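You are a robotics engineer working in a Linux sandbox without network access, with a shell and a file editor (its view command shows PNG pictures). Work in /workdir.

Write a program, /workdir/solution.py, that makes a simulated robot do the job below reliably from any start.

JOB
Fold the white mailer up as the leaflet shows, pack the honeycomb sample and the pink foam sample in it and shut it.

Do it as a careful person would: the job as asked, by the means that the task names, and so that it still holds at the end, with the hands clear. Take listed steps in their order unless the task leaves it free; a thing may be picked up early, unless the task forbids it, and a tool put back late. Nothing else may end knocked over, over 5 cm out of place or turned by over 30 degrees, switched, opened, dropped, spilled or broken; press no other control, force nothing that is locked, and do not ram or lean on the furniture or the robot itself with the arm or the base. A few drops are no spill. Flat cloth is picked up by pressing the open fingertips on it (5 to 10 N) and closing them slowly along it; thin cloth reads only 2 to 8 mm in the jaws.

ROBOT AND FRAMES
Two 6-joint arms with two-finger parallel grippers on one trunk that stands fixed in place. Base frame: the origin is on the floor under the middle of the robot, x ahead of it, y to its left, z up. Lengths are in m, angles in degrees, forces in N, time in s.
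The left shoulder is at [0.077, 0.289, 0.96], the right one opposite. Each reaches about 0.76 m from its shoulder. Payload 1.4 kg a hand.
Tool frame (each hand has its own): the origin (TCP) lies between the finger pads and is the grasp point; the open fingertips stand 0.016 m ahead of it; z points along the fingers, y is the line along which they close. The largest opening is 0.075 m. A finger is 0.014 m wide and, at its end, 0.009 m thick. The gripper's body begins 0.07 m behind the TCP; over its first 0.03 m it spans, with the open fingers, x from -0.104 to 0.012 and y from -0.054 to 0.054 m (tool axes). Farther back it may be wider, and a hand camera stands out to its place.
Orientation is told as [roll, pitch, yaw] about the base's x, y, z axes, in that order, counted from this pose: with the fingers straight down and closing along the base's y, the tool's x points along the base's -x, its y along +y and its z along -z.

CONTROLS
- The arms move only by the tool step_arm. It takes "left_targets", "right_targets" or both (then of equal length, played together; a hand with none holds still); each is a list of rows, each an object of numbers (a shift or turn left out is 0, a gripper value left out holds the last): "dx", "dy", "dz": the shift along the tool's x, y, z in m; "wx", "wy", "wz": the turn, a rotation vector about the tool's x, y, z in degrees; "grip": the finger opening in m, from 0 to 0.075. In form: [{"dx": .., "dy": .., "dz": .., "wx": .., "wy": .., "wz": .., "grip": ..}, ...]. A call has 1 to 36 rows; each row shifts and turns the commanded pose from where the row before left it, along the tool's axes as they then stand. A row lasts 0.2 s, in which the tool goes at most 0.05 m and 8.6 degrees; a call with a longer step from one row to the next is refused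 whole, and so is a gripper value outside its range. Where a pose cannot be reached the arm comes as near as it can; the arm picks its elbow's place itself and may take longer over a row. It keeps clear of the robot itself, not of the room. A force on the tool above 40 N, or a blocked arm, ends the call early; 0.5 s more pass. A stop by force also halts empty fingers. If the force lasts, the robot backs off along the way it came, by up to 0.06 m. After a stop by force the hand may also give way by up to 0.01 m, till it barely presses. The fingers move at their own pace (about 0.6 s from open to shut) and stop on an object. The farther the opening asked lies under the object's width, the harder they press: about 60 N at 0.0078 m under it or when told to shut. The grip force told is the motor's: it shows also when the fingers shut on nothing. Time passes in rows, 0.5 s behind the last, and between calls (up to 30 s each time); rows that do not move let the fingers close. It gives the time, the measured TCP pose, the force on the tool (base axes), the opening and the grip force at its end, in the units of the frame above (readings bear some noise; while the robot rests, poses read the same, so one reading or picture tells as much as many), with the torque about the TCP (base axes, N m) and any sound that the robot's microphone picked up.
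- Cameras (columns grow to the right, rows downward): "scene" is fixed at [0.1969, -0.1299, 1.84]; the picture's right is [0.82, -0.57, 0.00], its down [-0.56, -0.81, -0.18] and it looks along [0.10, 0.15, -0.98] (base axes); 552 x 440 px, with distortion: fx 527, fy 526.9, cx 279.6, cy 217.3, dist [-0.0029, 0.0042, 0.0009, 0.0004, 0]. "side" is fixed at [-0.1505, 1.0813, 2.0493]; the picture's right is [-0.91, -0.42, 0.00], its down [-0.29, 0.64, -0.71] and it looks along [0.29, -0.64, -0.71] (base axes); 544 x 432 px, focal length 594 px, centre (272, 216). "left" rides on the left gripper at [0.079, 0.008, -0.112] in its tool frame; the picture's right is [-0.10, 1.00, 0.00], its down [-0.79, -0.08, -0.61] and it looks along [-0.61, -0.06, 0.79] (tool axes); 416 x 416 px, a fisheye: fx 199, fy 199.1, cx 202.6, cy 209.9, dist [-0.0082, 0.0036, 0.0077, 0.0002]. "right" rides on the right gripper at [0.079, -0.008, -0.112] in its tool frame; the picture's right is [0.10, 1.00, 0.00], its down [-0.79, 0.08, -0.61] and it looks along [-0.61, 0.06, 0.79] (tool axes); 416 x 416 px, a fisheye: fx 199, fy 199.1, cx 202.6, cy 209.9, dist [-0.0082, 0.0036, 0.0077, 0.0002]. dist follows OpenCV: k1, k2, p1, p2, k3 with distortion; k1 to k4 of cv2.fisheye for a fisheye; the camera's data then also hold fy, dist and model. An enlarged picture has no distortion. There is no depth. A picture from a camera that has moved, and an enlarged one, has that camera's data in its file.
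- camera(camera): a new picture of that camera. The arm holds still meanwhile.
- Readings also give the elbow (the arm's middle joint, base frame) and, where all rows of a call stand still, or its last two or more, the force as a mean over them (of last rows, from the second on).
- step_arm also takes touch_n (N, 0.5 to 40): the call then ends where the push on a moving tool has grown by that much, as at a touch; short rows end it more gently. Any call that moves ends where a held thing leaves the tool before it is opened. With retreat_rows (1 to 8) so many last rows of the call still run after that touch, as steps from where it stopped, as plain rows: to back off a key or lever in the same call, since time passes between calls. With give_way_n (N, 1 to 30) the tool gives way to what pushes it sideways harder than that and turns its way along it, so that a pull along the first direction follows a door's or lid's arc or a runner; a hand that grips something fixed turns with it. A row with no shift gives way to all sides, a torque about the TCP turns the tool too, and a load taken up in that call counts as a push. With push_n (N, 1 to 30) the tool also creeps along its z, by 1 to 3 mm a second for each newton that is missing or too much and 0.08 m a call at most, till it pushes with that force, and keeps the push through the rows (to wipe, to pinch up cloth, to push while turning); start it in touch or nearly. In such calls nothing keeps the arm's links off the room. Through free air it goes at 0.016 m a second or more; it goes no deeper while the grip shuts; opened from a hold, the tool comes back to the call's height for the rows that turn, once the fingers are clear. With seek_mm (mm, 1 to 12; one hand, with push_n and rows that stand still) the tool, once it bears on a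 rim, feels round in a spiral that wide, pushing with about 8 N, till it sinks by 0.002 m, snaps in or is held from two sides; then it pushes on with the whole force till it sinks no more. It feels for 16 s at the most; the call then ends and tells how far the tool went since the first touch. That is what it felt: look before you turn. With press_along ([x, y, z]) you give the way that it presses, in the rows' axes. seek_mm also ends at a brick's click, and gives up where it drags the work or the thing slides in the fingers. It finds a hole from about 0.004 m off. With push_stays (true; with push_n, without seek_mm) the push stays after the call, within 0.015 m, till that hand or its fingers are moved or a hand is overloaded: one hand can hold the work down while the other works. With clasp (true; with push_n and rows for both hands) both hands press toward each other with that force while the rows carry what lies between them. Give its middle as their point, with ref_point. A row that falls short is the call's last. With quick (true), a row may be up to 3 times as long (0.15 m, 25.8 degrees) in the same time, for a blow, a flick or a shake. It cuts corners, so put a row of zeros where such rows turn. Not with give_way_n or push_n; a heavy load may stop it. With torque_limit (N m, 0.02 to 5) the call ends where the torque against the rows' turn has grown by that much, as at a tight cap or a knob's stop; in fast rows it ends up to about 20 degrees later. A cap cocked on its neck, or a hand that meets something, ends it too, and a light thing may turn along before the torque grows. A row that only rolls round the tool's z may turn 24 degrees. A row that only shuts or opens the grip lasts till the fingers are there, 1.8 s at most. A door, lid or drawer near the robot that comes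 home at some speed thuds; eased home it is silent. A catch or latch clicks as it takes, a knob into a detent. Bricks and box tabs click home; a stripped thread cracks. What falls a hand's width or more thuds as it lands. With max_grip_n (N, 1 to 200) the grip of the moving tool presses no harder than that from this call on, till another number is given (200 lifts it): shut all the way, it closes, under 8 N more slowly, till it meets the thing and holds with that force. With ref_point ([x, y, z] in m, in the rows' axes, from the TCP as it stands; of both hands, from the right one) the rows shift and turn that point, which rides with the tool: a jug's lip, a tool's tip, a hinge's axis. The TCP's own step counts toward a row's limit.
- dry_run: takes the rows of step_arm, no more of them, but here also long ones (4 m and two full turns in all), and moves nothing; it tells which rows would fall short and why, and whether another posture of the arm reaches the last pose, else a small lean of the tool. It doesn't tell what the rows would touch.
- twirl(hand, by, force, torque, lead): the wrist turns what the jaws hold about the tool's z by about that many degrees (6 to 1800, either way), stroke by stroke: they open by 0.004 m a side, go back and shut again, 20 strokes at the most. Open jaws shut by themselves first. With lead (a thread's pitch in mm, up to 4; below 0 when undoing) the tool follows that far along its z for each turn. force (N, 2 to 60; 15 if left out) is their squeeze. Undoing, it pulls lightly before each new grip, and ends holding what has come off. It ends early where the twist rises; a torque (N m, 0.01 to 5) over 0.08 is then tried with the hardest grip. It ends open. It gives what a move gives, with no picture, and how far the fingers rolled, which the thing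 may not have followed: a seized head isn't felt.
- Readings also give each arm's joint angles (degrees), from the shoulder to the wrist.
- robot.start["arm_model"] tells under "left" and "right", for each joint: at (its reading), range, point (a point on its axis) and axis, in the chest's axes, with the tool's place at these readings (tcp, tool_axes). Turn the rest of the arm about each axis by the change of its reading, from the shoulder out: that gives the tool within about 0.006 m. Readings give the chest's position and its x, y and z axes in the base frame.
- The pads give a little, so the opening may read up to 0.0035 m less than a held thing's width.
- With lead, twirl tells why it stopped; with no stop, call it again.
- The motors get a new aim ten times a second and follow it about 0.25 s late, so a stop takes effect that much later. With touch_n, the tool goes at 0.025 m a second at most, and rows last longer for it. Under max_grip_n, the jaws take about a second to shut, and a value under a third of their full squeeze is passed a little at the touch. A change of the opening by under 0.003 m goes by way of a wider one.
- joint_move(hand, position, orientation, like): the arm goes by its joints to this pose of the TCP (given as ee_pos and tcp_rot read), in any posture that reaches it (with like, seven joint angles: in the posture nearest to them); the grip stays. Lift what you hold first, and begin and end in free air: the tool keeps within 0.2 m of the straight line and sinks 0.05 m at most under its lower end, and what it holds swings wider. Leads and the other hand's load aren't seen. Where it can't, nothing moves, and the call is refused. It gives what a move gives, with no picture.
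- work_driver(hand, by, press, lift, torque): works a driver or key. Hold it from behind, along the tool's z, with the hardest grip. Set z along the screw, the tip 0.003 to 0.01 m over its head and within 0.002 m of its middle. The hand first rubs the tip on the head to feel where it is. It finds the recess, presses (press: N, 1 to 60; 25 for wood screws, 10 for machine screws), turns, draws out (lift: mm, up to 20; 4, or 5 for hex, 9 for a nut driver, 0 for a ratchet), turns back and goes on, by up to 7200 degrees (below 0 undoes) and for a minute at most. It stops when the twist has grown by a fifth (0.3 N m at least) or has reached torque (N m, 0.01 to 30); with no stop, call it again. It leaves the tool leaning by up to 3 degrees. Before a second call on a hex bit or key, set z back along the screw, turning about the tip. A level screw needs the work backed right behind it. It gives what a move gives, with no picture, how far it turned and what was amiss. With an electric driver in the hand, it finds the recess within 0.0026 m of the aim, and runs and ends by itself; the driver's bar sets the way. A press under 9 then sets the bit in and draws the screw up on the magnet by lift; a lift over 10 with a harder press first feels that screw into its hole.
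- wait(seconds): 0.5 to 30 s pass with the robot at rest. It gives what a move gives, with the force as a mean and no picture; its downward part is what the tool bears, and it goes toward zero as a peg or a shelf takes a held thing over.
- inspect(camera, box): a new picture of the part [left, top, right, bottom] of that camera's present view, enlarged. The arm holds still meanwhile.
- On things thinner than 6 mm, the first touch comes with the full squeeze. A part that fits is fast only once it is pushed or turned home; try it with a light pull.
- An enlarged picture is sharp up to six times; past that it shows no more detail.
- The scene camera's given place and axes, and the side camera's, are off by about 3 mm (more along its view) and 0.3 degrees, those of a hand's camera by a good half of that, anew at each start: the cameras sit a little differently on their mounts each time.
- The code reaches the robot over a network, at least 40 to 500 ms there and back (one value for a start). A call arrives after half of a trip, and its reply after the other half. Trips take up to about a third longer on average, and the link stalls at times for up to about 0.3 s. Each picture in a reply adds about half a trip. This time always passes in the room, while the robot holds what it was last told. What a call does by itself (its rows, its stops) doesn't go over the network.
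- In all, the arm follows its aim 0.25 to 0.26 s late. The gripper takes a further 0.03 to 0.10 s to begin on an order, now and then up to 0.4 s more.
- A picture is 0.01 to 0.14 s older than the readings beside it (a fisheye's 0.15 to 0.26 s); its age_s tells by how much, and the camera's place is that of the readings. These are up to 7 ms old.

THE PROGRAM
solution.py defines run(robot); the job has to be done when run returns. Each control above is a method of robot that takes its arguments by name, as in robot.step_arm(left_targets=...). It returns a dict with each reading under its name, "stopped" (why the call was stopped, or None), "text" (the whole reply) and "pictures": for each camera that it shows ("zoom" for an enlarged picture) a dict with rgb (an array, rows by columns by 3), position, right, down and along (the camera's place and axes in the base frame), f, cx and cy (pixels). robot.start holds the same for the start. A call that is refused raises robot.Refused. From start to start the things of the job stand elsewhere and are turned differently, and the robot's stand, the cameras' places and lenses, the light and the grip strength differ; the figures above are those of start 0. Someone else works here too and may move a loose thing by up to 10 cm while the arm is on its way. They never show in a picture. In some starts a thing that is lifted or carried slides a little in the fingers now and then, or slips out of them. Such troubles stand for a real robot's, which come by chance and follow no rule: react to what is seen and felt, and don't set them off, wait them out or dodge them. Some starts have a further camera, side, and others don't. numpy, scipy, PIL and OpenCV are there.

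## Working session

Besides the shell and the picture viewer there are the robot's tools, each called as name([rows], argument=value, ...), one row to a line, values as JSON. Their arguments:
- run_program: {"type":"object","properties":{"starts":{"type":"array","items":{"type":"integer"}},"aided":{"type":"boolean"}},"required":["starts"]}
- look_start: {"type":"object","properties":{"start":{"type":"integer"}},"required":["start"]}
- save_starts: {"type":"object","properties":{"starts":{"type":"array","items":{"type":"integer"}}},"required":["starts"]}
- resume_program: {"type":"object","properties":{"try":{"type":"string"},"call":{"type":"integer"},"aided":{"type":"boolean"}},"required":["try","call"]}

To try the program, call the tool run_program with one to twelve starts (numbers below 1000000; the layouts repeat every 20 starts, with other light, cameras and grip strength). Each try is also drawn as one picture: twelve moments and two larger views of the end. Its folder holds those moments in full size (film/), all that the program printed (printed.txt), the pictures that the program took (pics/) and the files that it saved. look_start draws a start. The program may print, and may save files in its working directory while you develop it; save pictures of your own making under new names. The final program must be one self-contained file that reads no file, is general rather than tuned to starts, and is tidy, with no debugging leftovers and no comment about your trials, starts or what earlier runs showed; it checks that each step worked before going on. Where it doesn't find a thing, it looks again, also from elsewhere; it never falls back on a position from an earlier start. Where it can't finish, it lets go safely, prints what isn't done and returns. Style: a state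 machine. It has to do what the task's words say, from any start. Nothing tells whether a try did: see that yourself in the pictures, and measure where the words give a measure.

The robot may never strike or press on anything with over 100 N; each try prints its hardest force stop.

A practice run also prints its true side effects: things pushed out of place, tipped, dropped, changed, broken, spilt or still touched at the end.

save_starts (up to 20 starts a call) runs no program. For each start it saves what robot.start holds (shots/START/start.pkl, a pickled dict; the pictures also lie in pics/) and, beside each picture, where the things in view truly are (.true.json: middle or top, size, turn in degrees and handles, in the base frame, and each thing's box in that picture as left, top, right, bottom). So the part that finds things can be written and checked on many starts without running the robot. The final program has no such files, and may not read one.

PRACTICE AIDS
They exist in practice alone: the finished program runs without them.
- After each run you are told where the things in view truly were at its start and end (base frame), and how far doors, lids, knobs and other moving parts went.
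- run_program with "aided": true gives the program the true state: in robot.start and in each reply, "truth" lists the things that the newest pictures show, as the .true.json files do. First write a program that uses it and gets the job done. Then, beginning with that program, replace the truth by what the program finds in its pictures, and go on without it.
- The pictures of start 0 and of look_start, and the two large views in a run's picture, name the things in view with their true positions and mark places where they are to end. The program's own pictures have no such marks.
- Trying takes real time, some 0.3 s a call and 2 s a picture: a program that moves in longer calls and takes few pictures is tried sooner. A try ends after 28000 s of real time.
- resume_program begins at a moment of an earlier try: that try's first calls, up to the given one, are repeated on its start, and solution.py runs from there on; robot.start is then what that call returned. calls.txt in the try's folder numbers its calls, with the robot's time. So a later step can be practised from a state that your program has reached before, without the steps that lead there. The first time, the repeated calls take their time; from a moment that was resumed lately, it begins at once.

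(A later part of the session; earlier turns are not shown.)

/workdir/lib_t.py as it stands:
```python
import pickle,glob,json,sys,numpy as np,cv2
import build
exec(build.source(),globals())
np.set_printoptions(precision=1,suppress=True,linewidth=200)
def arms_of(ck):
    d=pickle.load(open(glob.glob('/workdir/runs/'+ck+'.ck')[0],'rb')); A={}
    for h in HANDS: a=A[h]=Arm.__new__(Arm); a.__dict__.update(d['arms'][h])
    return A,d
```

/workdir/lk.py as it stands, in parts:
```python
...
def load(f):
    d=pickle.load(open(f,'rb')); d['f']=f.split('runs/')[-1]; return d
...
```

```bash
cd /workdir && ls runs/068_start33 runs/068_start33/pics | head -60; cat lk.py sh2.py
```

```text
runs/068_start33:
0_survey.ck
103_calibrate_rough.ck
10_calibrate_rough.ck
124_survey.ck
134_calibrate_rough.ck
155_survey.ck
165_calibrate_rough.ck
186_survey.ck
196_calibrate_rough.ck
217_end.ck
31_survey.ck
41_calibrate_rough.ck
62_survey.ck
72_calibrate_rough.ck
93_survey.ck
calls.txt
film
film.png
log.txt
pics
printed.txt
solution.py

runs/068_start33/pics:
000_left.json
000_left.png
000_right.json
000_right.png
000_scene.json
000_scene.png
000_side.json
000_side.png
010_scene.json
010_scene.png
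011_left.json
011_left.png
012_right.json
012_right.png
018_left.json
018_left.png
021_left.json
021_left.png
024_left.json
024_left.png
026_left.json
026_left.png
030_right.json
030_right.png
033_right.json
033_right.png
035_right.json
035_right.png
038_right.json
038_right.png
049_scene.json
049_scene.png
050_left.json
050_left.png
051_right.json
from lib_t import *
def load(f):
    d=pickle.load(open(f,'rb')); d['f']=f.split('runs/')[-1]; return d
def views_of(d):
    return [View(p|{'rgb':cv2.imdecode(p['rgb'],1)},l.copy(),a.copy(),db) for p,l,a,db in d['views']]
def tiny(k): return ''.join(x[0] for x in k.split('_')).upper() if '_' in k else k[:2]
def fstr(F): return ' '.join(f'{tiny(k)}={a:.0f}' for k,a in F.items() if abs(a)>1.5)
FILES=sorted(glob.glob('/workdir/runs/06[2-9]*/look*.pkl')+glob.glob('/workdir/runs/0[7-9]*/look*.pkl'))
if __name__=='__main__':
    for f in FILES:
        if sys.argv[1] in f:
            d=load(f); print(d['f'][-8:-4],d['state'],d['where'],'|',' '.join(map(tiny,d['unsure'])),'|',(d['prior'][0]-d['truth'][0])*[1e3,1e3,1],fstr({k:(a-d['prior'][1][k])*(abs(a-d['prior'][1][k])>3) for k,a in d['truth'][1].items()}))
from lk import *
def draw(im,view,m,col=(255,0,0),sc=1):
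    sh=Shape(m); vis=sh.cast(view.lens,sh.points)>-0.004
    for p in view.project(sh.points[vis]): cv2.circle(im,tuple(np.clip(p*sc+(sc-1)/2,-1e4,1e4).round().astype(int).tolist()),1,col,-1)
def row(d,h=400,over=True):
    out=[]
    for v in views_of(d):
        im=v.picture['rgb']; sc=h/im.shape[0]; im=cv2.resize(im,None,fx=sc,fy=sc,interpolation=cv2.INTER_AREA if sc<1 else cv2.INTER_CUBIC)
        if over: draw(im,v,Mailer(*d['truth'][:2]),sc=sc)
        out.append(cv2.resize(im,(h,h)) if im.shape[1]!=h else im)
    im=np.hstack(out); cv2.putText(im,d['f'][4:]+' '+d['state']+' '+d['where'],(3,14),0,.45,(255,255,0),1); return im
if __name__=='__main__':
    run,*ns=sys.argv[1:]
    rows=[row(load(f),330,False) for f in FILES if run+'/' in f and int(f[-8:-4]) in map(int,ns)]
    if len(rows)%2: rows.append(rows[0]*0)
    cv2.imwrite('v/a.png',np.vstack([np.hstack(rows[i:i+2]) for i in range(0,len(rows),2)])[...,::-1])
```

```bash
cd /workdir && python -c "
import cv2,numpy as np
d='runs/068_start33/pics/'
ims=[cv2.resize(cv2.imread(d+n+'.png'),(416,416)) for n in ['010_scene','011_left','012_right','018_left','030_right','033_right','035_right','038_right']]
cv2.imwrite('v/a.png',np.vstack([np.hstack(ims[:4]),np.hstack(ims[4:])]))"
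```

```text
(no output)
```

View /workdir/v/a.png

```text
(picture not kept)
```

```bash
cd /workdir && sed -n 330,830p src/e_job.py
```

```text
        between = self.sample_grip(np.r_[beside[:2], self.arms['right'].bearing(beside)[0] - 180], 0, (0, grasp[1]))
        if floor:
            return take, between.raised(95), self.over_mailer(goal, grasp[1]), put
        return take, between.raised(35), put.raised(35), put

    def choose_grasp(self, pose, goal, floor):
        """A spin and slant with which the right hand can carry a sample, over the table and clear of the mailer."""
        mailer = Mailer([*Frame(goal).point((0, -5, 0))[:2], goal[2]], OPEN_BOX) if floor else self.box
        for slant in (30, 20, 10, 40, 0, -10, -20):
            for spin in (0, 180):
                take, between, above, put = self.route(pose, goal, floor, (spin, slant))
                bulk = np.vstack([end.p + HAND_TIPS @ end.R.T for end in (take, put)])
                path = [way(LOOKOUTS['right'][0], FINGERS_DOWN), take.raised(110), take, take.raised(35), between]
                if (((bulk[:, 0] < 0.3) | (bulk[:, 1] > self.table_end + 0.02)).all()
                        and self.arms['right'].reaches([take.raised(80), take, put.raised(70), put])
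                        and not brushes(mailer, path if floor else path + [above, put])):
                    return spin, slant
        return None

    def carry(self, name, pose, goal, floor):
        """Takes a sample to a goal, unless it turns out to have been moved or slips out of the jaws."""
        arm, grasp = self.arms['right'], self.choose_grasp(pose, goal, floor)
        self.move('right', self.sample_grip(pose, 0, grasp).opened(75).raised(110), **BRISK)
        self.move('right', self.sample_grip(pose, 0, grasp).raised(45), rest=5)
        seen, score = search(sample_probes([self.eyes.hand('right')], name, 0), pose, (0.03, 0.03, 20), (0.006, 0.006, 6))
        if score < 0.35 or not near(seen, pose, 20, 15):
            self.move('right', self.sample_grip(pose, 0, grasp).raised(110), **BRISK)
            return False
        take, between, above, put = self.route(seen, goal, floor, grasp)
        self.move('right', take.raised(25))
        self.rig.settle('right')
        self.move('right', take, step=6)
        self.rig.settle('right')
        self.rig.grip('right', 0, 15)
        for target in (take.raised(35), between, above, put):
            if 46 < arm.opening < 60:
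                self.move('right', target, step=6 if target is put else 15)
                self.rig.settle('right', 2)
        self.rig.grip('right', 63)
        end = way(*arm.tip(arm.wanted))
        self.move('right', above if norm(end.p - put.p) < 0.001 else end.raised(35), step=10, rest=5)
        return True

    def slide(self, first, shift):
        """Slides a sample with a fingertip on it."""
        drag = 3 * unit(shift) - 5 * UP
        self.move('right', first.raised(90), **BRISK)
        self.press('right', first, (0, 0, -5))
        self.move('right', first.pushing(drag), first.moved(shift).pushing(drag), step=8)
        end = way(*self.arms['right'].tip())
        self.move('right', end.pressing(3), end.raised(2), end.raised(90))

    def set_aside(self, name, pose, suits):
        """Moves a sample to the nearest free part of the table that suits."""
        if not self.choose_grasp(pose, np.array([0.38, -0.2, -150]), 0):
            top = Frame(pose).point((0, 0, SAMPLE_HEIGHT[name] + 2))
            self.slide(self.fingertip('right', top), 0.07 * unit(np.r_[[0.42, -0.2] - pose[:2], 0]))
            return
        goals = [np.array([x, y, yaw]) for x in np.arange(0.3, 0.53, 0.02) for y in np.arange(-0.34, -0.05, 0.02)
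                 for yaw in (-180, -150, -120, -90)]
        for goal in sorted(goals, key=lambda goal: norm(goal[:2] - pose[:2])):
            room = np.vstack([sample_rim(goal, margin) for margin in (-15, 10, 35)])
            free = self.table_seen(room) | (np.abs(Frame(pose).local(room)[:, :2]) < SAMPLE_HALF + 18).all(1)
            if free.all() and norm(goal[:2] - pose[:2]) > 0.03 and suits(goal) and self.choose_grasp(pose, goal, 0):
                self.carry(name, pose, goal, 0)
                return
        raise Trouble(f'there is no free place for the {name} sample')


class Job(Hands):
    """Each state either finds its step done, or works on it, looks, and asks to be entered again."""

    def __init__(self, robot):
        super().__init__(robot)
        self.visits = Counter()

    def survey(self):
        """Clears the view and finds the flat blank."""
        self.rig.restart()
        p, R = self.arms['right'].tip()
        self.move('right', way([min(p[0], 0.23) if p[1] < -0.25 else p[0], p[1], max(p[2], 0.95)], R), **BRISK)
        self.move('right', way([0.23, -0.17, 0.95], FINGERS_DOWN), **BRISK)
        for lookout in LOOKOUTS['left']:
            self.move('left', way(lookout, FINGERS_DOWN), rest=5, **BRISK)
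            self.views = [self.eyes.overhead(), self.eyes.hand('left'), self.eyes.hand('right')]
            for view in self.views:
                pose, score = search(mailer_probes([view], self.box), (0.38, 0.15, -90), (0.2, 0.3, 64), (0.02, 0.02, 8))
                if score > 0.5:
                    self.box.place(pose)
                    self.choose_place()
                    return NEXT
        return AGAIN

    def choose_place(self):
        """The blank must lie with its base on the table, its lid short of what stands behind, and within reach."""
        self.views, xs = self.views[:1], np.arange(0.1, 0.7, 0.004)
        edge = xs[self.table_seen(table_grid(xs, np.arange(-0.3, 0.6, 0.01))).mean(1) > 0.08].min(initial=0.3)
        lane = table_grid(xs, np.arange(0.12, 0.3, 0.01))
        free = self.table_seen(lane) | blank_covers(self.box.pose, lane, 10)
        depth = xs[(xs > 0.53) & (free.mean(1) < 0.8)].min(initial=0.7)
        self.place_for_walls = np.array([np.clip(depth - 0.29, max(edge + 0.06, 0.29), 0.35), 0.18, -81])

    def calibrate(self, kind):
        """Shows the blank to each hand's camera from several poses."""
        count, clearance = (4, 20) if kind == 'rough' else (8, 0)
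        stage, sightings = Frame(self.place_for_walls), []
        park = {hand: [stage.way((s * 250, -10, 150), lean(0, -s * 20, 5), 0)] for hand, s in SIDE.items()}
        self.rig.move_both(park, **BRISK)
        for hand in HANDS:
            for pose in SIGHTING_POSES[hand][:count]:
                self.move(hand, stage.way(pose[:3], lean(*pose[3:])).raised(clearance), rest=5, **BRISK)
                sightings.append(self.eyes.sight(hand, self.box))
            self.move(hand, *park[hand], **BRISK)
        sightings = [sighting for sighting in sightings if sighting]
        if len(sightings) < 2 * count - 2 or not self.eyes.calibrate(self.box, sightings):
            return 'survey'
        self.eyes.align_scene(self.box)
        return NEXT

    def make_room(self, name):
        """Sets a sample aside if the blank or the hands need its place, or if it could not be packed from there."""
        def well_placed(pose, margin=10):
            rim = sample_rim(pose, margin)
            on_the_way = np.linspace(self.box.pose, self.place_for_walls, 5)
            return (not any(blank_covers(place, rim, 30).any() for place in (self.place_for_walls, PLACE_FOR_SIDES))
                    and not any(blank_covers(place, rim, 3).any() for place in on_the_way)
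                    and self.choose_grasp(pose, self.place_for_packing, STACK[name]))
        pose = self.find_sample(name)
        if pose is None:
            return AGAIN
        ys = np.arange(-0.6, -0.1, 0.01)
        self.table_end = ys[self.table_seen(table_grid(np.arange(0.33, 0.55, 0.02), ys)).mean(0) > 0.4].min(initial=-0.2)
        room = np.clip(self.table_end + 0.31, 0, 0.045)     # for the right forearm, if the table ends near
        self.place_for_packing = np.add(PLACE_FOR_PACKING, [0, room / 2, 0])
        self.place_for_closing = np.add(PLACE_FOR_CLOSING, [0, room, 0])
        if well_placed(pose, 0):
            return NEXT
        self.set_aside(name, pose, well_placed)
        return AGAIN

    def place_blank(self):
        if near(self.box.pose, self.place_for_walls, 9 if self.tries < 4 else 16, 3):
            return NEXT
        self.drag(self.place_for_walls)
        return AGAIN

    def lift_back(self):
        """Breaks the back crease, so that the lid stays up at a slant."""
        if self.folds['back'] > 33:
            return NEXT
        if not near(self.box.pose, self.place_for_walls, 25, 6):
            self.drag(self.place_for_walls)
        hold = self.box.way((30, 5, 6), lean(70, -30, 28), 0)
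        self.press('right', hold, (-2, 3, -14))
        self.look()
        first = max(self.folds['back'], 0)
        for reach in (0, 3, 6, 8):      # the fingers lean outward, so that the elbow stays bent
            over = self.box.way(on('left_wing', {'back': first}, -112, 208) + 30 * UP, lean(0, 0, reach), 0)
            if self.arms['left'].solve(over.p, over.R)[0][2] > np.radians(50):
                break
        self.move('left', over.raised(25), **BRISK)
        self.move('left', over, step=8, rest=6)
        self.box.place(self.box.pose - self.eyes.misplacement('left', self.box))
        end = self.lift_by_edge(
            'left', 'left_wing', (-107, 197.6), np.array([-30, 51, 0]),
            lambda a: {'back': a, 'lid': interp(a - first, [0, 16, 100], [0, 11, 10]),
                       'left_wing': interp(a - first, [0, 12], [0, 3])},
            lambda a: lean(0, 0, interp(a, [0, 30, 70], [reach, 5, 0])), (first, 90), (6, 6, 2.2))
        self.move('left', end.moved(self.box.R @ [0, 0.012, 0.015]), self.box.way((-150, 130, 170), lean()),
                  self.box.way((-190, 60, 170), lean()))
        self.unpress('right', hold)
        self.move('right', self.box.way((150, -20, 110), lean(45, -30, 10)), **BRISK)
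        self.home(*HANDS)
        self.look(back=42, base=0)
        return AGAIN

    def tip_blank(self):
        """Presses a back ear down, so that the blank rocks on to its lid and the front wall stands in the air."""
        box, back = self.box, self.folds['back']
        if self.folds['base'] + self.folds['front'] > 30:
            return NEXT
        self.move('left', box.way((-150, 60, 110), lean()), **BRISK)
        self.move('left', *(box.way(on('left_back_ear', {'back': a}, -125, 92, 5), lean())
                            for a in (back + 20, back, back - 10, back - 20, 5)), step=10)
        self.move('left', box.way((-125, 92, 170), lean()), box.way((-200, 70, 170), lean(0, 15, 0)))
        self.home('left')
        self.look(base=back, back=back)
        return AGAIN

    def fold_front(self):
        """Pinches the front wall, stands the base on the table again and folds the wall far over."""
        box, tilt, angle = self.box, self.folds['base'], self.folds['base'] + self.folds['front']
        if self.folds['front'] > 72:
            return NEXT
        if angle < 30:
            return 'tip_blank'
        slant = interp(box.pose[0], [0.29, 0.35], [20, 32])

        def at(tilt, angle, grip=0, push=0, moment=0):
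            crease = on('base', {'base': tilt}, 40, -51.5)
            tip = on('front', {'base': tilt, 'front': angle - tilt}, 40, -85.5)
            return box.way(tip, turn(x=90 - max(angle, 65)) @ lean(-90, slant), grip, -push * UP,
                           np.cross(crease - tip, -push * UP) / 1000 - [moment, 0, 0])
        around, pinched, low = at(tilt, angle, 60), max(angle, 65), max(tilt - 6, 0)
        around = around.moved(box.R @ turn(x=90 - pinched) @ [0, -0.005, 0])
        self.move('left', box.way((-170, -40, 190), lean(-30, 20, 10)), around.backed(75), **BRISK)
        self.move('left', around, step=10)
        self.move('left', at(max(tilt - 2, 0), (angle + pinched) / 2, 20), at(low, pinched, push=2), step=4, rest=3)
        if not 0.5 < self.arms['left'].opening < 6:
            raise Trouble('the front wall is not in the jaws')
        for share, step in ((0.25, 10), (0.5, 10), (0.75, 3), (1, 3)):
            self.move('left', at(low * (1 - share), pinched + (90 - pinched) * share, push=3, moment=0.25), step=step)
        self.move('left', *(at(0, a, push=interp(a, [125, 147], [4, 9]), moment=interp(a, [125, 147], [0.25, 0.45]))
                            for a in (*range(95, 146, 5), 147)))
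        self.rig.wait(CREASE_TIME)
        self.move('left', *(at(0, a, push=2) for a in range(145, 84, -5)))
        hold = self.hold_flap()
        self.let_go('left', 30, 60)
        self.unpress('right', hold)
        self.home('right')
        self.look(base=0, front=85, back=32)
        return AGAIN

    def fold_back(self):
        """Pushes the lid from behind till the back wall is folded far over."""
        box, first = self.box, self.folds['back']
        if first > 70:
            return NEXT
        hold = self.hold_flap()
        self.look(base=0)

        def at(angle, gap=0):
            folds = {'back': angle, 'lid': interp(angle, [first, 95], [0, 12]), 'tuck': interp(angle, [first, 95], [0, 4])}
            touch = on('tuck', folds, 20, interp(angle, [70, 105], [264.5, 245]), -HALF_CARD)
            beside = 0, interp(angle, [30, 70, 100, 140], [3, 7, 7, 3]) + gap, interp(angle, [70, 90, 110, 140], [-16, -6, 0, 1])
            return box.way(touch + beside, lean(interp(angle, [50, 90], [45, 0]), 0, interp(angle, [50, 90], [20, 0])), 0,
                           inward('tuck', folds) * interp(angle, [first, 95], [0, 1.6]))
        self.move('left', box.way((-170, 100, 230), lean(0, 10, 10)), box.way((-20, 170, 240), lean(0, 0, 15)),
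                  at(first, 15).raised(45), at(first, 15), **BRISK)
        self.move('left', *(at(a) for a in np.r_[first:136:5, 138]))
        self.rig.wait(CREASE_TIME)
        self.move('left', *(at(a, (130 - a) / 3).pushing((0, 0, 0)) for a in range(130, 69, -10)))
        self.move('left', box.way((20, 135, 215), lean(0, 0, 20)), box.way((-190, 125, 190), lean(0, 10, 15)), **BRISK)
        self.unpress('right', hold)
        self.home(*HANDS)
        self.look(back=81)
        return AGAIN

    def fold_ears(self, hand):
        """Folds this side's ears in with a fingertip, while the other hand holds the front wall."""
        box, s = self.box, SIDE[hand]
        walls = [wall for wall in ('back', 'front') if self.folds[f'{hand}_{wall}_ear'] < 58]
        if not walls:
            return NEXT
        self.hold_front(OTHER[hand], PLACE_FOR_SIDES)
        for wall in walls:
            ear, end, R = f'{hand}_{wall}_ear', 1 if wall == 'back' else -1, lean(-s * 60, -s * 30, 20)

            def at(angle, gap=0):
                folds = {ear: angle, 'front': 90,
                         'back': interp(angle, [0, 15, 60, 100, 140], [self.folds['back'], 92, 90, 84, 80])}
                way_in = inward(ear, folds)
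                tip = (on(ear, folds, s * 129, end * 65.5) - way_in * (9 + gap)) * [1, 1, 0] + 14 * UP
                axes = R if wall == 'back' else lean(-s * 60, -s * 30, interp(angle, [60, 130], [20, 3]))
                return box.way(tip, axes, 0, way_in * [1, 1, 0] * interp(angle, [0, 12], [0, 1.8]) * (gap == 0))
            first = max(self.folds[ear], 0)
            self.move(hand, box.way((s * 190, end * 72, 50), R, 0), box.way((s * 160, end * 72, 16), R), at(first, 10), **BRISK)
            self.move(hand, *(at(a) for a in np.r_[first:135:10, 140]), step=10)
            self.rig.wait(CREASE_TIME)
            self.move(hand, *(at(a, (140 - a) / 10) for a in range(130, 69, -10)), box.way((s * 150, end * 25, 30), R))
        self.home(hand)
        self.let_go(OTHER[hand], 40, 70)
        self.look(**{f'{hand}_{wall}_ear': 82 for wall in walls}, front=85, back=self.folds['back'])
        return AGAIN

    def fold_side(self, hand):
        """Lifts a side flap, rolls it over the ears and latches it, while the other hand holds the mailer."""
        holder, (outer, top, inner) = OTHER[hand], (f'{hand}_{part}' for part in ('outer', 'top', 'inner'))
        if self.folds[outer] > 80 and (self.rig.clicks or self.tries > 5):
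            return NEXT
        self.bring_to(PLACE_FOR_SIDES)
        self.hold_for_side(holder)
        release = (50, 110) if holder == 'right' else (40, 70)
        if self.folds[outer] > 80:
            self.move(hand, self.side_grip(hand, 40, 34).backed(70), **BRISK)
        else:
            self.rig.clicks = 0
            self.lift_side_flap(hand)
            self.roll_inner_wall(hand)
        self.move(hand, self.side_grip(hand, 40, 34, 2, 91), self.side_grip(hand, 24, 34, 2, 91), step=4)
        self.latch(hand, (8.1, 8.7, 7.5))
        if not self.rig.clicks:     # a front wall that leans out holds the tab up with its ear
            self.move(hand, self.side_grip(hand, 24, 8.6), rest=5)
            self.let_go(holder, *release)
            self.pinch_front(holder, 89, 40)
            self.move(holder, self.front_grip(holder, 89).pressing(9))
            self.latch(hand, (8.4, 7.7, 9))
            release = 40, 70
        self.let_go(hand, 40, 70)
        self.let_go(holder, *release)
        self.look(**{outer: 90, top: 82, inner: 98}, back=87)
        return AGAIN

    def packed_pose(self):
        return np.array([*self.box.point((0, 5, 0))[:2], self.box.pose[2]])

    def pack(self, name):
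        """Lays a sample into the mailer."""
        self.bring_to(self.place_for_packing, 12, 4)
        pose = self.find_sample(name)
        if pose is None:
            return NEXT
        if not self.choose_grasp(pose, self.packed_pose(), STACK[name]):
            self.set_aside(name, pose, lambda goal: self.choose_grasp(goal, self.packed_pose(), STACK[name]))
            return AGAIN
        return NEXT if self.carry(name, pose, self.packed_pose(), STACK[name]) else AGAIN

    def check_packed(self, name):
        """Looks into the mailer: the sample must lie clear of where the wings and the tuck will go."""
        goal, before = self.packed_pose(), self.box.pose
        above = self.over_mailer(goal, 30).opened(63)
        beside = self.box.way((170, -40, 110), lean(70, -30, 5))
        if norm(self.arms['right'].tip()[0] - above.p) > 0.1:
            self.move('right', beside, **BRISK)
        self.move('right', above, rest=5)
        probes = sample_probes([self.eyes.hand('right')], name, STACK[name])
        pose, score = search(probes, goal, (0.036, 0.06, 42), (0.006, 0.006, 6))
        u, v, _ = self.box.local(sample_rim(pose)).T
        if score > 0.3 and (np.abs(u).max() > 80 or v.min() < -41) and self.tries < 5:
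            top = self.sample_grip(np.r_[pose[:2], goal[2]], STACK[name] + SAMPLE_HEIGHT[name] - 6, (0, 20))
            self.slide(top.opened(0), np.r_[(goal - pose)[:2], 0])
            return AGAIN
        self.move('right', beside, **BRISK)
        self.home('right')
        self.look()
        if not near(self.box.pose, before, 12, 5):
            return AGAIN
        return NEXT if score > 0.3 else f'pack {name}'

    def fold_tuck(self):
        """Twists the tuck over with the open jaws astride it."""
        box = self.box
        if self.folds['tuck'] > (46 if self.tries < 3 else 35):
            return NEXT
        self.hold_front('left', self.place_for_closing, 85, 32)
        first, back = max(self.folds['tuck'], 0), self.folds['back']

        def at(angle, grip=None, moment=0):
            R = turn(x=back - 90 + angle) @ lean(90, -interp(angle, [0, 60], [72, 86]), 0) @ turn(z=139)
            tip = on('tuck', {'back': back, 'tuck': angle}, 64, 209.9 + interp(angle, [0, 110], [29, 32]))
            return box.way(tip + 2.5 * R[:, 0], R, grip, (0, 10 * moment, 0), (moment, 0, 0))
        self.move('right', at(first, 48).backed(80), at(first).backed(50), **BRISK)
        self.rig.settle('right', 3)
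        self.move('right', at(first), step=15)
        self.move('right', at(first, 22), rest=3)
        self.move('right', *(at(a, moment=interp(a, [0, 15, 40, 110], [0, 0.22, 0.14, 0.2])) for a in np.r_[first + 5:116:5]),
                  swing=4)
        self.rig.wait(CREASE_TIME)
        self.move('right', *(at(a) for a in range(115, 66, -6)))
        self.let_go('right', 40, 60)
        self.let_go('left', 30, 70)
        self.look(tuck=60)
        return AGAIN

    def fold_wing(self, hand):
        """Sweeps a wing round with one finger and clamps it flat against the lid, so that it stays upright."""
        box, s, wing = self.box, SIDE[hand], f'{hand}_wing'
        if self.folds[wing] > (86 if self.tries < 4 else 80):
            return NEXT
        self.hold_front(OTHER[hand], self.place_for_closing, 90, 32)
        ride, upright = self.riding(OTHER[hand]), turn(x=self.folds['back'] - 90)

        def at(out, ahead, grip, force=(0, 0), spin=0):
            ride()
            R = upright @ turn(z=-s * spin) @ lean(90, 55 if hand == 'left' else -78, 0)
            tip = on('lid', self.folds, s * (87.2 + out), 163, ahead) + R[:, 1] * np.sign(R[1, 1]) * (grip / 2 + 4.5)
            return box.way(tip, R, grip, upright @ [s * force[0], -force[1], 0])
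        sweep = {0: (35, -10, 64, (0, 0.5), 4), 14: (35, 2, 64, (0, 2), 4), 30: (35, 13, 64, (0, 2.5), 4),
                 48: (32, 23, 64, (-0.5, 2.2), 4), 65: (24, 31, 64, (-1, 1.2), 3), 85: (12, 35, 64, (-1.5, 0.5), 2),
                 100: (0, 35, 64, (-2, 0)), 115: (-12, 32, 64, (-2, -0.7)), 125: (-18, 28, 42, (-2, -0.5)),
                 145: (-28, 24, 36, (-1.5, 0))}
        self.move(hand, at(75, 0, 64), at(75, -35, 64, spin=4), at(35, -35, 64, spin=4), **BRISK)
        self.rig.settle(hand)
        self.rig.follow(hand, lambda angle: at(*sweep[angle]), sweep, 6, 4)
        self.move(hand, at(-28, 13, 14, (-1, 0)), step=3)
        self.rig.wait(CREASE_TIME)
        self.move(hand, *(at(out, 28, 32) for out in (-26, -6, 14, 40)), step=4)
        self.move(hand, at(70, 28, 32), **BRISK)
        self.home(hand)
        self.let_go(OTHER[hand], 30, 70)
        self.look(**{wing: 93}, tuck=self.folds['tuck'])
        return AGAIN

    def shut_lid(self):
        """With a finger behind the mailer as a stop, steers the tuck in behind the front wall and presses the lid home."""
        box, first = self.box, self.folds['lid']
        if first > (85 if self.tries < 3 else 78):
            return NEXT
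        if first < 15:
            self.bring_to(self.place_for_closing)

        def stop(z, gap=0):
            return box.way((60, 61.5 + gap, z + 5), lean(0, -53, -6), 0)

        def steer(station, gap=0):
            lid, tuck, *moments = station
            folds = {'back': interp(lid, [0, 12], [85, 91]), 'lid': lid, 'tuck': tuck}
            touch, slant = on('tuck', folds, 52, 238.9, -HALF_CARD), interp(lid, [0, 25, 50], [12, 14, 28])
            levers = [(on('tuck', folds | {name: folds[name] + 1}, 52, 238.9, -HALF_CARD) - touch)[1:] / np.radians(1000)
                      for name in ('lid', 'tuck')]
            tip = touch - gap * inward('tuck', folds) + turn(x=slant)[:, 1] * (19 + interp(lid, [0, 15], [4, 0]))
            return box.way(tip, lean(-90, 8, slant), 38, np.r_[0, np.linalg.solve(levers, moments)])

        def press(lid, grip, push=0):
            slant = interp(lid, [72, 77, 88], [18, 8, 18])
            tip = on('lid', {'back': 91, 'lid': lid}, 52, 180, -HALF_CARD) - turn(x=slant)[:, 1] * grip / 2
            return box.way(tip, lean(-90, 8, slant), grip).pressing(push)
        behind = box.way((160, 85, 70), lean(0, -45, 5), 0)
        self.move('right', behind, stop(20, 14), stop(8, 14), **BRISK)
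        self.rig.settle('right')
        self.move('right', stop(5), step=5)
        self.rig.settle('right')
        self.move('right', stop(0).pressing(3), stop(0).pressing(10), step=4)
        self.look()
        slack = 0.6 * max(box.local(self.arms['right'].tip()[0])[1] - 60, 0)
        box.place([*box.point((0, slack, 0))[:2], box.pose[2]])     # the mailer will slide up to the stop
        self.move('left', box.way((-170, 0, 215), lean(-60, 20, 15)), **BRISK)
        if first + self.folds['tuck'] < 158 and first < 68:     # the tuck is not behind the front wall yet
            stations = closing_stations(first, self.folds['tuck'])
            self.move('left', steer(stations[0], 35), steer(stations[0], 10), **BRISK)
            self.rig.settle('left')
            self.rig.follow('left', steer, stations, 9, 5)
            self.move('left', press(73, 38, 3), step=4)
        else:
            self.move('left', press(min(first, 73), 75).raised(50), press(min(first, 73), 75), **BRISK)
        for lid, push in ((77, 3), (82, 4), (88, 5), (91, 8), (92, 12)):
            self.move('left', press(lid, 75, push), step=4)
        self.move('left', press(92, 44, 12), press(92, 32, 12), rest=4)
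        self.rig.wait(CREASE_TIME)
        self.move('left', press(92, 50, 12), rest=3)
        self.move('left', press(90, 50).raised(2), press(90, 50).raised(60), step=5)
        self.move('right', stop(0).pressing(3), stop(4, 5), stop(20, 14), behind)
        self.home(*HANDS)
        self.look(lid=90, tuck=90, back=90, front=88)
        return AGAIN

    def back_off(self, back):
        """Sets a sample down, lets go of whatever is held and takes both hands clear, over the top of the lid."""
        self.rig.restart()
        for hand, arm in self.arms.items():
            if arm.opening > 45 and arm.squeeze > 5:
                p, R = arm.tip()
                self.move(hand, way([*p[:2], min(p[2], TABLE + 0.02)], R), step=6)
            if arm.opening > 1:
                self.rig.grip(hand, min(arm.opening + (9 if arm.opening > 45 else 25), 75))
        for hand, arm in self.arms.items():
            clear = way(*arm.tip()).raised(3).backed(back)
            self.move(hand, clear, step=10)
            u, v, z = self.box.local(clear.p)
            if SIDE[hand] * u < 200:
                self.move(hand, clear.raised(max(220 - z, 0)),
                          self.box.way((SIDE[hand] * 230, v, 220), lean(0, -SIDE[hand] * 25, 5)), **BRISK)
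            self.home(hand)

    def recover(self, state):
        """Clears the hands and finds the mailer again, from other places if need be. Returns whether it was found."""
        for back, height in ((70, 0), (20, 45), (0, -30)):
            try:
                self.back_off(back)
                self.rig.move_both({hand: [way(*arm.tip(arm.wanted)).raised(height)] for hand, arm in self.arms.items()})
                self.look(**{name: self.folds[name] for name in STEPS[state].split()})
                return True
            except Trouble as trouble:
                print(f'recovering from {state}: {trouble}')
        return False

    def step(self, state):
        """Runs a state and returns the one to follow, or None at the end."""
        self.visits[state] += 1
        self.tries = self.visits[state]
        name, *arguments = state.split()
        try:
            self.rig.resend()
            outcome = getattr(self, name)(*arguments)
        except Trouble as trouble:
            print(f'{state}: {trouble}')
            if not self.eyes.rounds:
                return 'survey'
            if not self.recover(state):
                self.visits[state] = MOST_VISITS
            return state
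        if outcome == NEXT:
            return next(iter(steps_from(state)[1:]), None)
        return state if outcome == AGAIN else outcome


def run(robot):
    job, state = Job(robot), 'survey'
    while state and job.visits[state] < MOST_VISITS:
        state = job.step(state)
    print('Not done: ' + ', '.join(steps_from(state)) if state else 'The mailer is folded, packed and shut.')
```

save_starts(starts=[1000,1001,1002,1003,1004,1005,1006,1007,1008,1009,1010,1011,1012,1013,1014,1015,1016,1017,1018,1019])

```text
shots/1000: start.pkl, pics/000_scene.true.json, pics/000_right.true.json, pics/000_left.true.json, pics/000_side.true.json
shots/1001: start.pkl, pics/000_scene.true.json, pics/000_right.true.json, pics/000_left.true.json, pics/000_side.true.json
shots/1002: start.pkl, pics/000_scene.true.json, pics/000_right.true.json, pics/000_left.true.json, pics/000_side.true.json
shots/1003: start.pkl, pics/000_scene.true.json, pics/000_right.true.json, pics/000_left.true.json, pics/000_side.true.json
shots/1004: start.pkl, pics/000_scene.true.json, pics/000_right.true.json, pics/000_left.true.json, pics/000_side.true.json
shots/1005: start.pkl, pics/000_scene.true.json, pics/000_right.true.json, pics/000_left.true.json, pics/000_side.true.json
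shots/1006: start.pkl, pics/000_scene.true.json, pics/000_right.true.json, pics/000_left.true.json, pics/000_side.true.json
shots/1007: start.pkl, pics/000_scene.true.json, pics/000_right.true.json, pics/000_left.true.json, pics/000_side.true.json
shots/1008: start.pkl, pics/000_scene.true.json, pics/000_right.true.json, pics/000_left.true.json, pics/000_side.true.json
shots/1009: start.pkl, pics/000_scene.true.json, pics/000_right.true.json, pics/000_left.true.json, pics/000_side.true.json
shots/1010: start.pkl, pics/000_scene.true.json, pics/000_right.true.json, pics/000_left.true.json, pics/000_side.true.json
shots/1011: start.pkl, pics/000_scene.true.json, pics/000_right.true.json, pics/000_left.true.json, pics/000_side.true.json
shots/1012: start.pkl, pics/000_scene.true.json, pics/000_right.true.json, pics/000_left.true.json, pics/000_side.true.json
shots/1013: start.pkl, pics/000_scene.true.json, pics/000_right.true.json, pics/000_left.true.json, pics/000_side.true.json
shots/1014: start.pkl, pics/000_scene.true.json, pics/000_right.true.json, pics/000_left.true.json, pics/000_side.true.json
shots/1015: start.pkl, pics/000_scene.true.json, pics/000_right.true.json, pics/000_left.true.json, pics/000_side.true.json
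shots/1016: start.pkl, pics/000_scene.true.json, pics/000_right.true.json, pics/000_left.true.json, pics/000_side.true.json
shots/1017: start.pkl, pics/000_scene.true.json, pics/000_right.true.json, pics/000_left.true.json, pics/000_side.true.json
shots/1018: start.pkl, pics/000_scene.true.json, pics/000_right.true.json, pics/000_left.true.json, pics/000_side.true.json
shots/1019: start.pkl, pics/000_scene.true.json, pics/000_right.true.json, pics/000_left.true.json, pics/000_side.true.json
```

save_starts(starts=[1020,1021,1022,1023,1024,1025,1026,1027,1028,1029,1030,1031,1032,1033,1034,1035,1036,1037,1038,1039])

```text
shots/1020: start.pkl, pics/000_scene.true.json, pics/000_right.true.json, pics/000_left.true.json, pics/000_side.true.json
shots/1021: start.pkl, pics/000_scene.true.json, pics/000_right.true.json, pics/000_left.true.json, pics/000_side.true.json
shots/1022: start.pkl, pics/000_scene.true.json, pics/000_right.true.json, pics/000_left.true.json, pics/000_side.true.json
shots/1023: start.pkl, pics/000_scene.true.json, pics/000_right.true.json, pics/000_left.true.json, pics/000_side.true.json
shots/1024: start.pkl, pics/000_scene.true.json, pics/000_right.true.json, pics/000_left.true.json, pics/000_side.true.json
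shots/1025: start.pkl, pics/000_scene.true.json, pics/000_right.true.json, pics/000_left.true.json, pics/000_side.true.json
shots/1026: start.pkl, pics/000_scene.true.json, pics/000_right.true.json, pics/000_left.true.json, pics/000_side.true.json
shots/1027: start.pkl, pics/000_scene.true.json, pics/000_right.true.json, pics/000_left.true.json, pics/000_side.true.json
shots/1028: start.pkl, pics/000_scene.true.json, pics/000_right.true.json, pics/000_left.true.json, pics/000_side.true.json
shots/1029: start.pkl, pics/000_scene.true.json, pics/000_right.true.json, pics/000_left.true.json, pics/000_side.true.json
shots/1030: start.pkl, pics/000_scene.true.json, pics/000_right.true.json, pics/000_left.true.json, pics/000_side.true.json
shots/1031: start.pkl, pics/000_scene.true.json, pics/000_right.true.json, pics/000_left.true.json, pics/000_side.true.json
shots/1032: start.pkl, pics/000_scene.true.json, pics/000_right.true.json, pics/000_left.true.json, pics/000_side.true.json
shots/1033: start.pkl, pics/000_scene.true.json, pics/000_right.true.json, pics/000_left.true.json, pics/000_side.true.json
shots/1034: start.pkl, pics/000_scene.true.json, pics/000_right.true.json, pics/000_left.true.json, pics/000_side.true.json
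shots/1035: start.pkl, pics/000_scene.true.json, pics/000_right.true.json, pics/000_left.true.json, pics/000_side.true.json
shots/1036: start.pkl, pics/000_scene.true.json, pics/000_right.true.json, pics/000_left.true.json, pics/000_side.true.json
shots/1037: start.pkl, pics/000_scene.true.json, pics/000_right.true.json, pics/000_left.true.json, pics/000_side.true.json
shots/1038: start.pkl, pics/000_scene.true.json, pics/000_right.true.json, pics/000_left.true.json, pics/000_side.true.json
shots/1039: start.pkl, pics/000_scene.true.json, pics/000_right.true.json, pics/000_left.true.json, pics/000_side.true.json
```

save_starts(starts=[1040,1041,1042,1043,1044,1045,1046,1047,1048,1049,1050,1051,1052,1053,1054,1055,1056,1057,1058,33])

```text
shots/1040: start.pkl, pics/000_scene.true.json, pics/000_right.true.json, pics/000_left.true.json, pics/000_side.true.json
shots/1041: start.pkl, pics/000_scene.true.json, pics/000_right.true.json, pics/000_left.true.json, pics/000_side.true.json
shots/1042: start.pkl, pics/000_scene.true.json, pics/000_right.true.json, pics/000_left.true.json, pics/000_side.true.json
shots/1043: start.pkl, pics/000_scene.true.json, pics/000_right.true.json, pics/000_left.true.json, pics/000_side.true.json
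shots/1044: start.pkl, pics/000_scene.true.json, pics/000_right.true.json, pics/000_left.true.json, pics/000_side.true.json
shots/1045: start.pkl, pics/000_scene.true.json, pics/000_right.true.json, pics/000_left.true.json, pics/000_side.true.json
shots/1046: start.pkl, pics/000_scene.true.json, pics/000_right.true.json, pics/000_left.true.json, pics/000_side.true.json
shots/1047: start.pkl, pics/000_scene.true.json, pics/000_right.true.json, pics/000_left.true.json, pics/000_side.true.json
shots/1048: start.pkl, pics/000_scene.true.json, pics/000_right.true.json, pics/000_left.true.json, pics/000_side.true.json
shots/1049: start.pkl, pics/000_scene.true.json, pics/000_right.true.json, pics/000_left.true.json, pics/000_side.true.json
shots/1050: start.pkl, pics/000_scene.true.json, pics/000_right.true.json, pics/000_left.true.json, pics/000_side.true.json
shots/1051: start.pkl, pics/000_scene.true.json, pics/000_right.true.json, pics/000_left.true.json, pics/000_side.true.json
shots/1052: start.pkl, pics/000_scene.true.json, pics/000_right.true.json, pics/000_left.true.json, pics/000_side.true.json
shots/1053: start.pkl, pics/000_scene.true.json, pics/000_right.true.json, pics/000_left.true.json, pics/000_side.true.json
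shots/1054: start.pkl, pics/000_scene.true.json, pics/000_right.true.json, pics/000_left.true.json, pics/000_side.true.json
shots/1055: start.pkl, pics/000_scene.true.json, pics/000_right.true.json, pics/000_left.true.json, pics/000_side.true.json
shots/1056: start.pkl, pics/000_scene.true.json, pics/000_right.true.json, pics/000_left.true.json, pics/000_side.true.json
shots/1057: start.pkl, pics/000_scene.true.json, pics/000_right.true.json, pics/000_left.true.json, pics/000_side.true.json
shots/1058: start.pkl, pics/000_scene.true.json, pics/000_right.true.json, pics/000_left.true.json, pics/000_side.true.json
shots/33: start.pkl, pics/000_scene.true.json, pics/000_right.true.json, pics/000_left.true.json, pics/000_side.true.json
```

```bash
cd /workdir; cat lib_t.py; cat ev0.py; cat src/a_base.py; python -c "
import json;print(json.load(open('shots/1000/pics/000_scene.true.json')))" | cut -c1-1500
```

```text
import pickle,glob,json,sys,numpy as np,cv2
import build
exec(build.source(),globals())
np.set_printoptions(precision=1,suppress=True,linewidth=200)
def arms_of(ck):
    d=pickle.load(open(glob.glob('/workdir/runs/'+ck+'.ck')[0],'rb')); A={}
    for h in HANDS: a=A[h]=Arm.__new__(Arm); a.__dict__.update(d['arms'][h])
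    return A,d
from lk import *
import time
from multiprocessing import Pool
cv2.setNumThreads(1)
MODE=sys.argv[1]; SEL=sys.argv[2:] 
EXP={'fold_side':None}
def expected(d):
    s,*h=d['state'].split(); h=h[0] if h else ''; u=d['unsure']
    return d['prior'][1]
def one(f):
    d=load(f); V=views_of(d); m=Mailer(*d['prior']); t0=time.time(); uns=d['unsure']
    if MODE=='fail':   # expectation of the next step on this picture
        L=[g for g in FILES if g.split('/')[-2]==f.split('/')[-2] and g>f]; nx=next((n for n in map(load,L) if n['unsure']),None)
        if not nx: return
        uns=nx['unsure']; m=Mailer(*d['truth'][:2]); m.folds.update({k:nx['prior'][1][k] for k in uns})
    if MODE=='moved':
        r=np.random.RandomState(int(f[-8:-4])); a=r.rand()*6.28; m.place(m.pose+[.1*np.cos(a),.1*np.sin(a),r.uniform(-20,20)])
    q=track(V,m,uns,.024); q0=q
    if q<.3:
        V=views_of(d); m=Mailer(m.pose if 0 else d['prior'][0] if MODE!='moved' else m.pose,d['prior'][1]); q=track(V,m,uns,.15)
    e=(m.pose-d['truth'][0])*[1e3,1e3,1]
    return d['f'],d['state'],d['where'],e,{k:m.folds[k]-a for k,a in d['truth'][1].items()},(q0,q),time.time()-t0,uns,d['truth'][1]
if __name__=='__main__':
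    R=[r for r in Pool(2).map(one,[f for f in FILES if not SEL or any(s in f for s in SEL)],1) if r]
    E=np.array([r[3] for r in R]); print(np.median(np.abs(E),0),np.abs(E).max(0),np.mean([r[6] for r in R]),np.percentile([r[5][1] for r in R],[0,2,10,50]).round(2).tolist(),np.percentile([r[5][0] for r in R],[0,50,90,100]).round(2).tolist())
    for r in R:
        if norm(r[3][:2])>2.5 or abs(r[3][2])>1 or max(abs(a)-6*(k[-3:] in('top','ner')) for k,a in r[4].items())>6 or r[5][1]<.35: print(r[0][2:].replace('look','').replace('.pkl',''),r[1],r[2],r[3],' '.join(f'{tiny(k)}{"*"*(k in r[7])}={r[8][k]:.0f}{a:+.0f}' for k,a in r[4].items() if abs(a)>4+6*(k[-3:] in('top','ner'))),np.round(r[5],2).tolist())
"""Folds the white mailer, packs the two samples into it and shuts it.

The mailer is modelled as hinged panels. Its place and folds are measured by fitting the model's edges to the
pictures, and the same fit, on the flat blank, calibrates the arms and cameras. The job is a state machine in which
each state does one step of the leaflet, measures the result and names the state that follows.

The mailer's frame is in mm: u runs to the right, v toward the lid, z up from the table. The base frame is in m.
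"""
from collections import Counter, namedtuple
from copy import copy

import cv2
import numpy as np
from numpy import interp
from scipy.optimize import least_squares
from scipy.spatial.transform import Rotation

TABLE = 0.74
UP = np.array([0.0, 0.0, 1.0])
FINGERS_DOWN = np.diag([-1.0, 1.0, -1.0])
HANDS = ('left', 'right')
SIDE = {'left': -1, 'right': 1}
OTHER = {'left': 'right', 'right': 'left'}


# ---------------------------------------------------------------- geometry

def sind(angle):
    return np.sin(np.radians(angle))


def cosd(angle):
    return np.cos(np.radians(angle))


def norm(v):
    return np.linalg.norm(v, axis=-1)


def unit(v):
    return np.asarray(v, float) / (norm(v)[..., None] + 1e-12)


def rot(vector):
    """Rotation matrix of a rotation vector in radians."""
    return cv2.Rodrigues(np.array(vector, float))[0]


def turn(x=0, y=0, z=0):
    """Rotation matrix of a rotation vector in degrees."""
    return rot(np.radians([x, y, z]))


def rotvec(R):
    return Rotation.from_matrix(R).as_rotvec()


def square_up(columns):
    """The rotation matrix nearest to three rounded axes."""
    u, _, vt = np.linalg.svd(np.array(columns).T)
    return u @ vt


def lean(spin=0, to_u=0, to_v=0):
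    """Tool axes in the mailer's frame: fingers down and closing along u, spun, then pointed toward u and v."""
    return turn(to_v, -to_u) @ turn(z=90 + spin) @ FINGERS_DOWN


class Way(namedtuple('Way', 'p R grip load')):
    """A waypoint: place of the fingertips, tool axes, opening in mm (None keeps it), force and moment to exert."""

    def moved(self, shift):
        return self._replace(p=self.p + shift)

    def raised(self, mm):
        return self.moved(UP * mm / 1000)

    def backed(self, mm):
        return self.moved(-self.R[:, 2] * mm / 1000)

    def opened(self, mm):
        return self._replace(grip=mm)

    def pushing(self, force):
        return self._replace(load=np.r_[force, 0, 0, 0])

    def pressing(self, newtons):
        return self.pushing(-newtons * UP)


def way(p, R, grip=None):
    return Way(np.array(p, float), R, grip, np.zeros(6))


# ---------------------------------------------------------------- the mailer

HALF_CARD = 1.4
Panel = namedtuple('Panel', 'parent pivot axis outline')


def mirrored(outline, u=1, v=1):
    return [(u * a, v * b) for a, b in outline]


def oblong(u0, u1, v0, v1):
    return [(u0, v0), (u1, v0), (u1, v1), (u0, v1)]


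def make_panels():
    """The panels as they lie in the flat blank. The base's own fold is its tilt about the back crease."""
    ear = [(95, 54.8), (139, 54.8), (143, 59), (143, 93), (118, 107.3), (95, 109)]
    wing = [(87.2, 114), (96, 115), (104, 118), (113, 124), (122, 133), (130, 145), (137.3, 156.5),
            (137.3, 187.3), (87.2, 204.5)]
    tuck = [(82.8, 209.9), (82.8, 243), (81.5, 251), (76.5, 258), (69, 263), (61, 264.5)]
    panels = {
        'base': Panel(None, (0, 51.5), (-1, 0), oblong(-98.4, 98.4, -51.5, 51.5)),
        'front': Panel('base', (0, -51.5), (-1, 0), oblong(-95, 95, -110.7, -51.5)),
        'back': Panel('base', (0, 51.5), (1, 0), oblong(-95, 95, 51.5, 110.4)),
        'lid': Panel('back', (0, 110.4), (1, 0), oblong(-87.2, 87.2, 110.4, 209.9)),
        'tuck': Panel('lid', (0, 209.9), (1, 0), tuck + mirrored(tuck, -1)[::-1]),
    }
    for hand, s in SIDE.items():
        for name, parent, u, outline in (
                ('front_ear', 'front', 95, mirrored(ear, 1, -1)),
                ('back_ear', 'back', 95, ear),
                ('outer', 'base', 98.4, oblong(98.4, 157.2, -53.2, 53.2)),
                ('top', f'{hand}_outer', 157.2, oblong(157.2, 164, -49, 49)),
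                ('inner', f'{hand}_top', 164, [(164, -49), (222, -46), (222, 46), (164, 49)]),
                ('wing', 'lid', 87.2, wing)):
            panels[f'{hand}_{name}'] = Panel(parent, (s * u, 0), (0, -s), mirrored(outline, s))
    return panels


PANELS = make_panels()


def panel_frame(name, folds):
    """Rotation and shift that take a panel's points from the flat blank into the mailer's frame."""
    if name is None:
        return np.eye(3), UP * HALF_CARD
    panel = PANELS[name]
    R, t = panel_frame(panel.parent, folds)
    fold = turn(*np.multiply(panel.axis, folds.get(name, 0)))
    pivot = np.array([*panel.pivot, 0])
    return R @ fold, t + R @ (pivot - fold @ pivot)


def on(name, folds, u, v, z=0):
    """Where a point of a panel is under these folds; z counts from the card's middle toward its inner face."""
    R, t = panel_frame(name, folds)
    return R @ [u, v, z] + t


def inward(name, folds):
    """The direction in which a panel moves as it is folded."""
    return panel_frame(name, folds)[0][:, 2]


class Frame:
    """A place on the table (x, y, yaw), with mm as its unit."""

    def __init__(self, pose):
        self.place(pose)

    def place(self, pose):
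        self.pose = np.array(pose, float)
        self.origin = np.array([pose[0], pose[1], TABLE])
        self.R = turn(z=pose[2])

    def point(self, p):
        return self.origin + np.asarray(p, float) @ self.R.T / 1000

    def local(self, p):
        return (p - self.origin) @ self.R * 1000

    def way(self, p, R, grip=None, force=(0, 0, 0), moment=(0, 0, 0)):
        return Way(self.point(p), self.R @ R, grip, np.r_[self.R @ force, self.R @ moment])


class Mailer(Frame):
    def __init__(self, pose, folds=None):
        super().__init__(pose)
        self.folds = dict.fromkeys(PANELS, 0.0) | (folds or {})


{'time_s': 0.0, 'things': [{'name': 'white mailer', 'centre': [0.282, 0.13, 0.741], 'size': [0.196, 0.103, 0.003], 'yaw': -78.0, 'tilt': 0, 'foot_top_z': [0.74, 0.743], 'box': [181, 178, 294, 267]}, {'name': 'honeycomb sample', 'centre': [0.476, -0.117, 0.749], 'size': [0.1, 0.054, 0.018], 'yaw': -173.0, 'tilt': 0, 'foot_top_z': [0.74, 0.758], 'box': [373, 205, 426, 262]}, {'name': 'white mailer inside', 'top': [0.286, 0.131, 0.743], 'size': [0.152, 0.076], 'yaw': -78.0}, {'name': 'pink foam sample', 'centre': [0.349, -0.199, 0.748], 'size': [0.1, 0.054, 0.017], 'yaw': -133.0, 'tilt': 0, 'foot_top_z': [0.74, 0.757], 'box': [373, 280, 409, 335]}, {'name': 'white mailer back wall', 'centre': [0.361, 0.147, 0.741], 'moves': 'turns', 'axis': [0.2, -0.98, 0.0], 'pivot': [0.332, 0.14, 0.741], 'now': -0.0, 'shut_open': [90.0, 0.0], 'box': [212, 157, 308, 224]}, {'name': 'white mailer front wall', 'centre': [0.203, 0.114, 0.741], 'moves': 'turns', 'axis': [-0.2, 0.98, 0.0], 'pivot': [0.231, 0.12, 0.741], 'now': 0.0, 'shut_open': [90.0, 0.0], 'box': [175, 218, 265, 292]}, {'name': 'white mailer left outer wall', 'centre': [0.256, 0.255, 0.741], 'moves': 'turns', 'axis':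 [0.98, 0.2, 0.0], 'pivot': [0.262, 0.226, 0.741], 'now': -0.0, 'shut_open': [90.0, 0.0], 'box': [157, 164, 211, 217]}, {'name': 'white mailer left back ear', 'centre': [0.336, 0.261, 0.741], 'handles': [[0.329, 0.277, 0.741]], 'moves': 'turns', 'axis': [0.98, 0.2, 0.0], 'pivot': [0.342, 0.24, 0.741], 'now': 0.0, 'shut_
```

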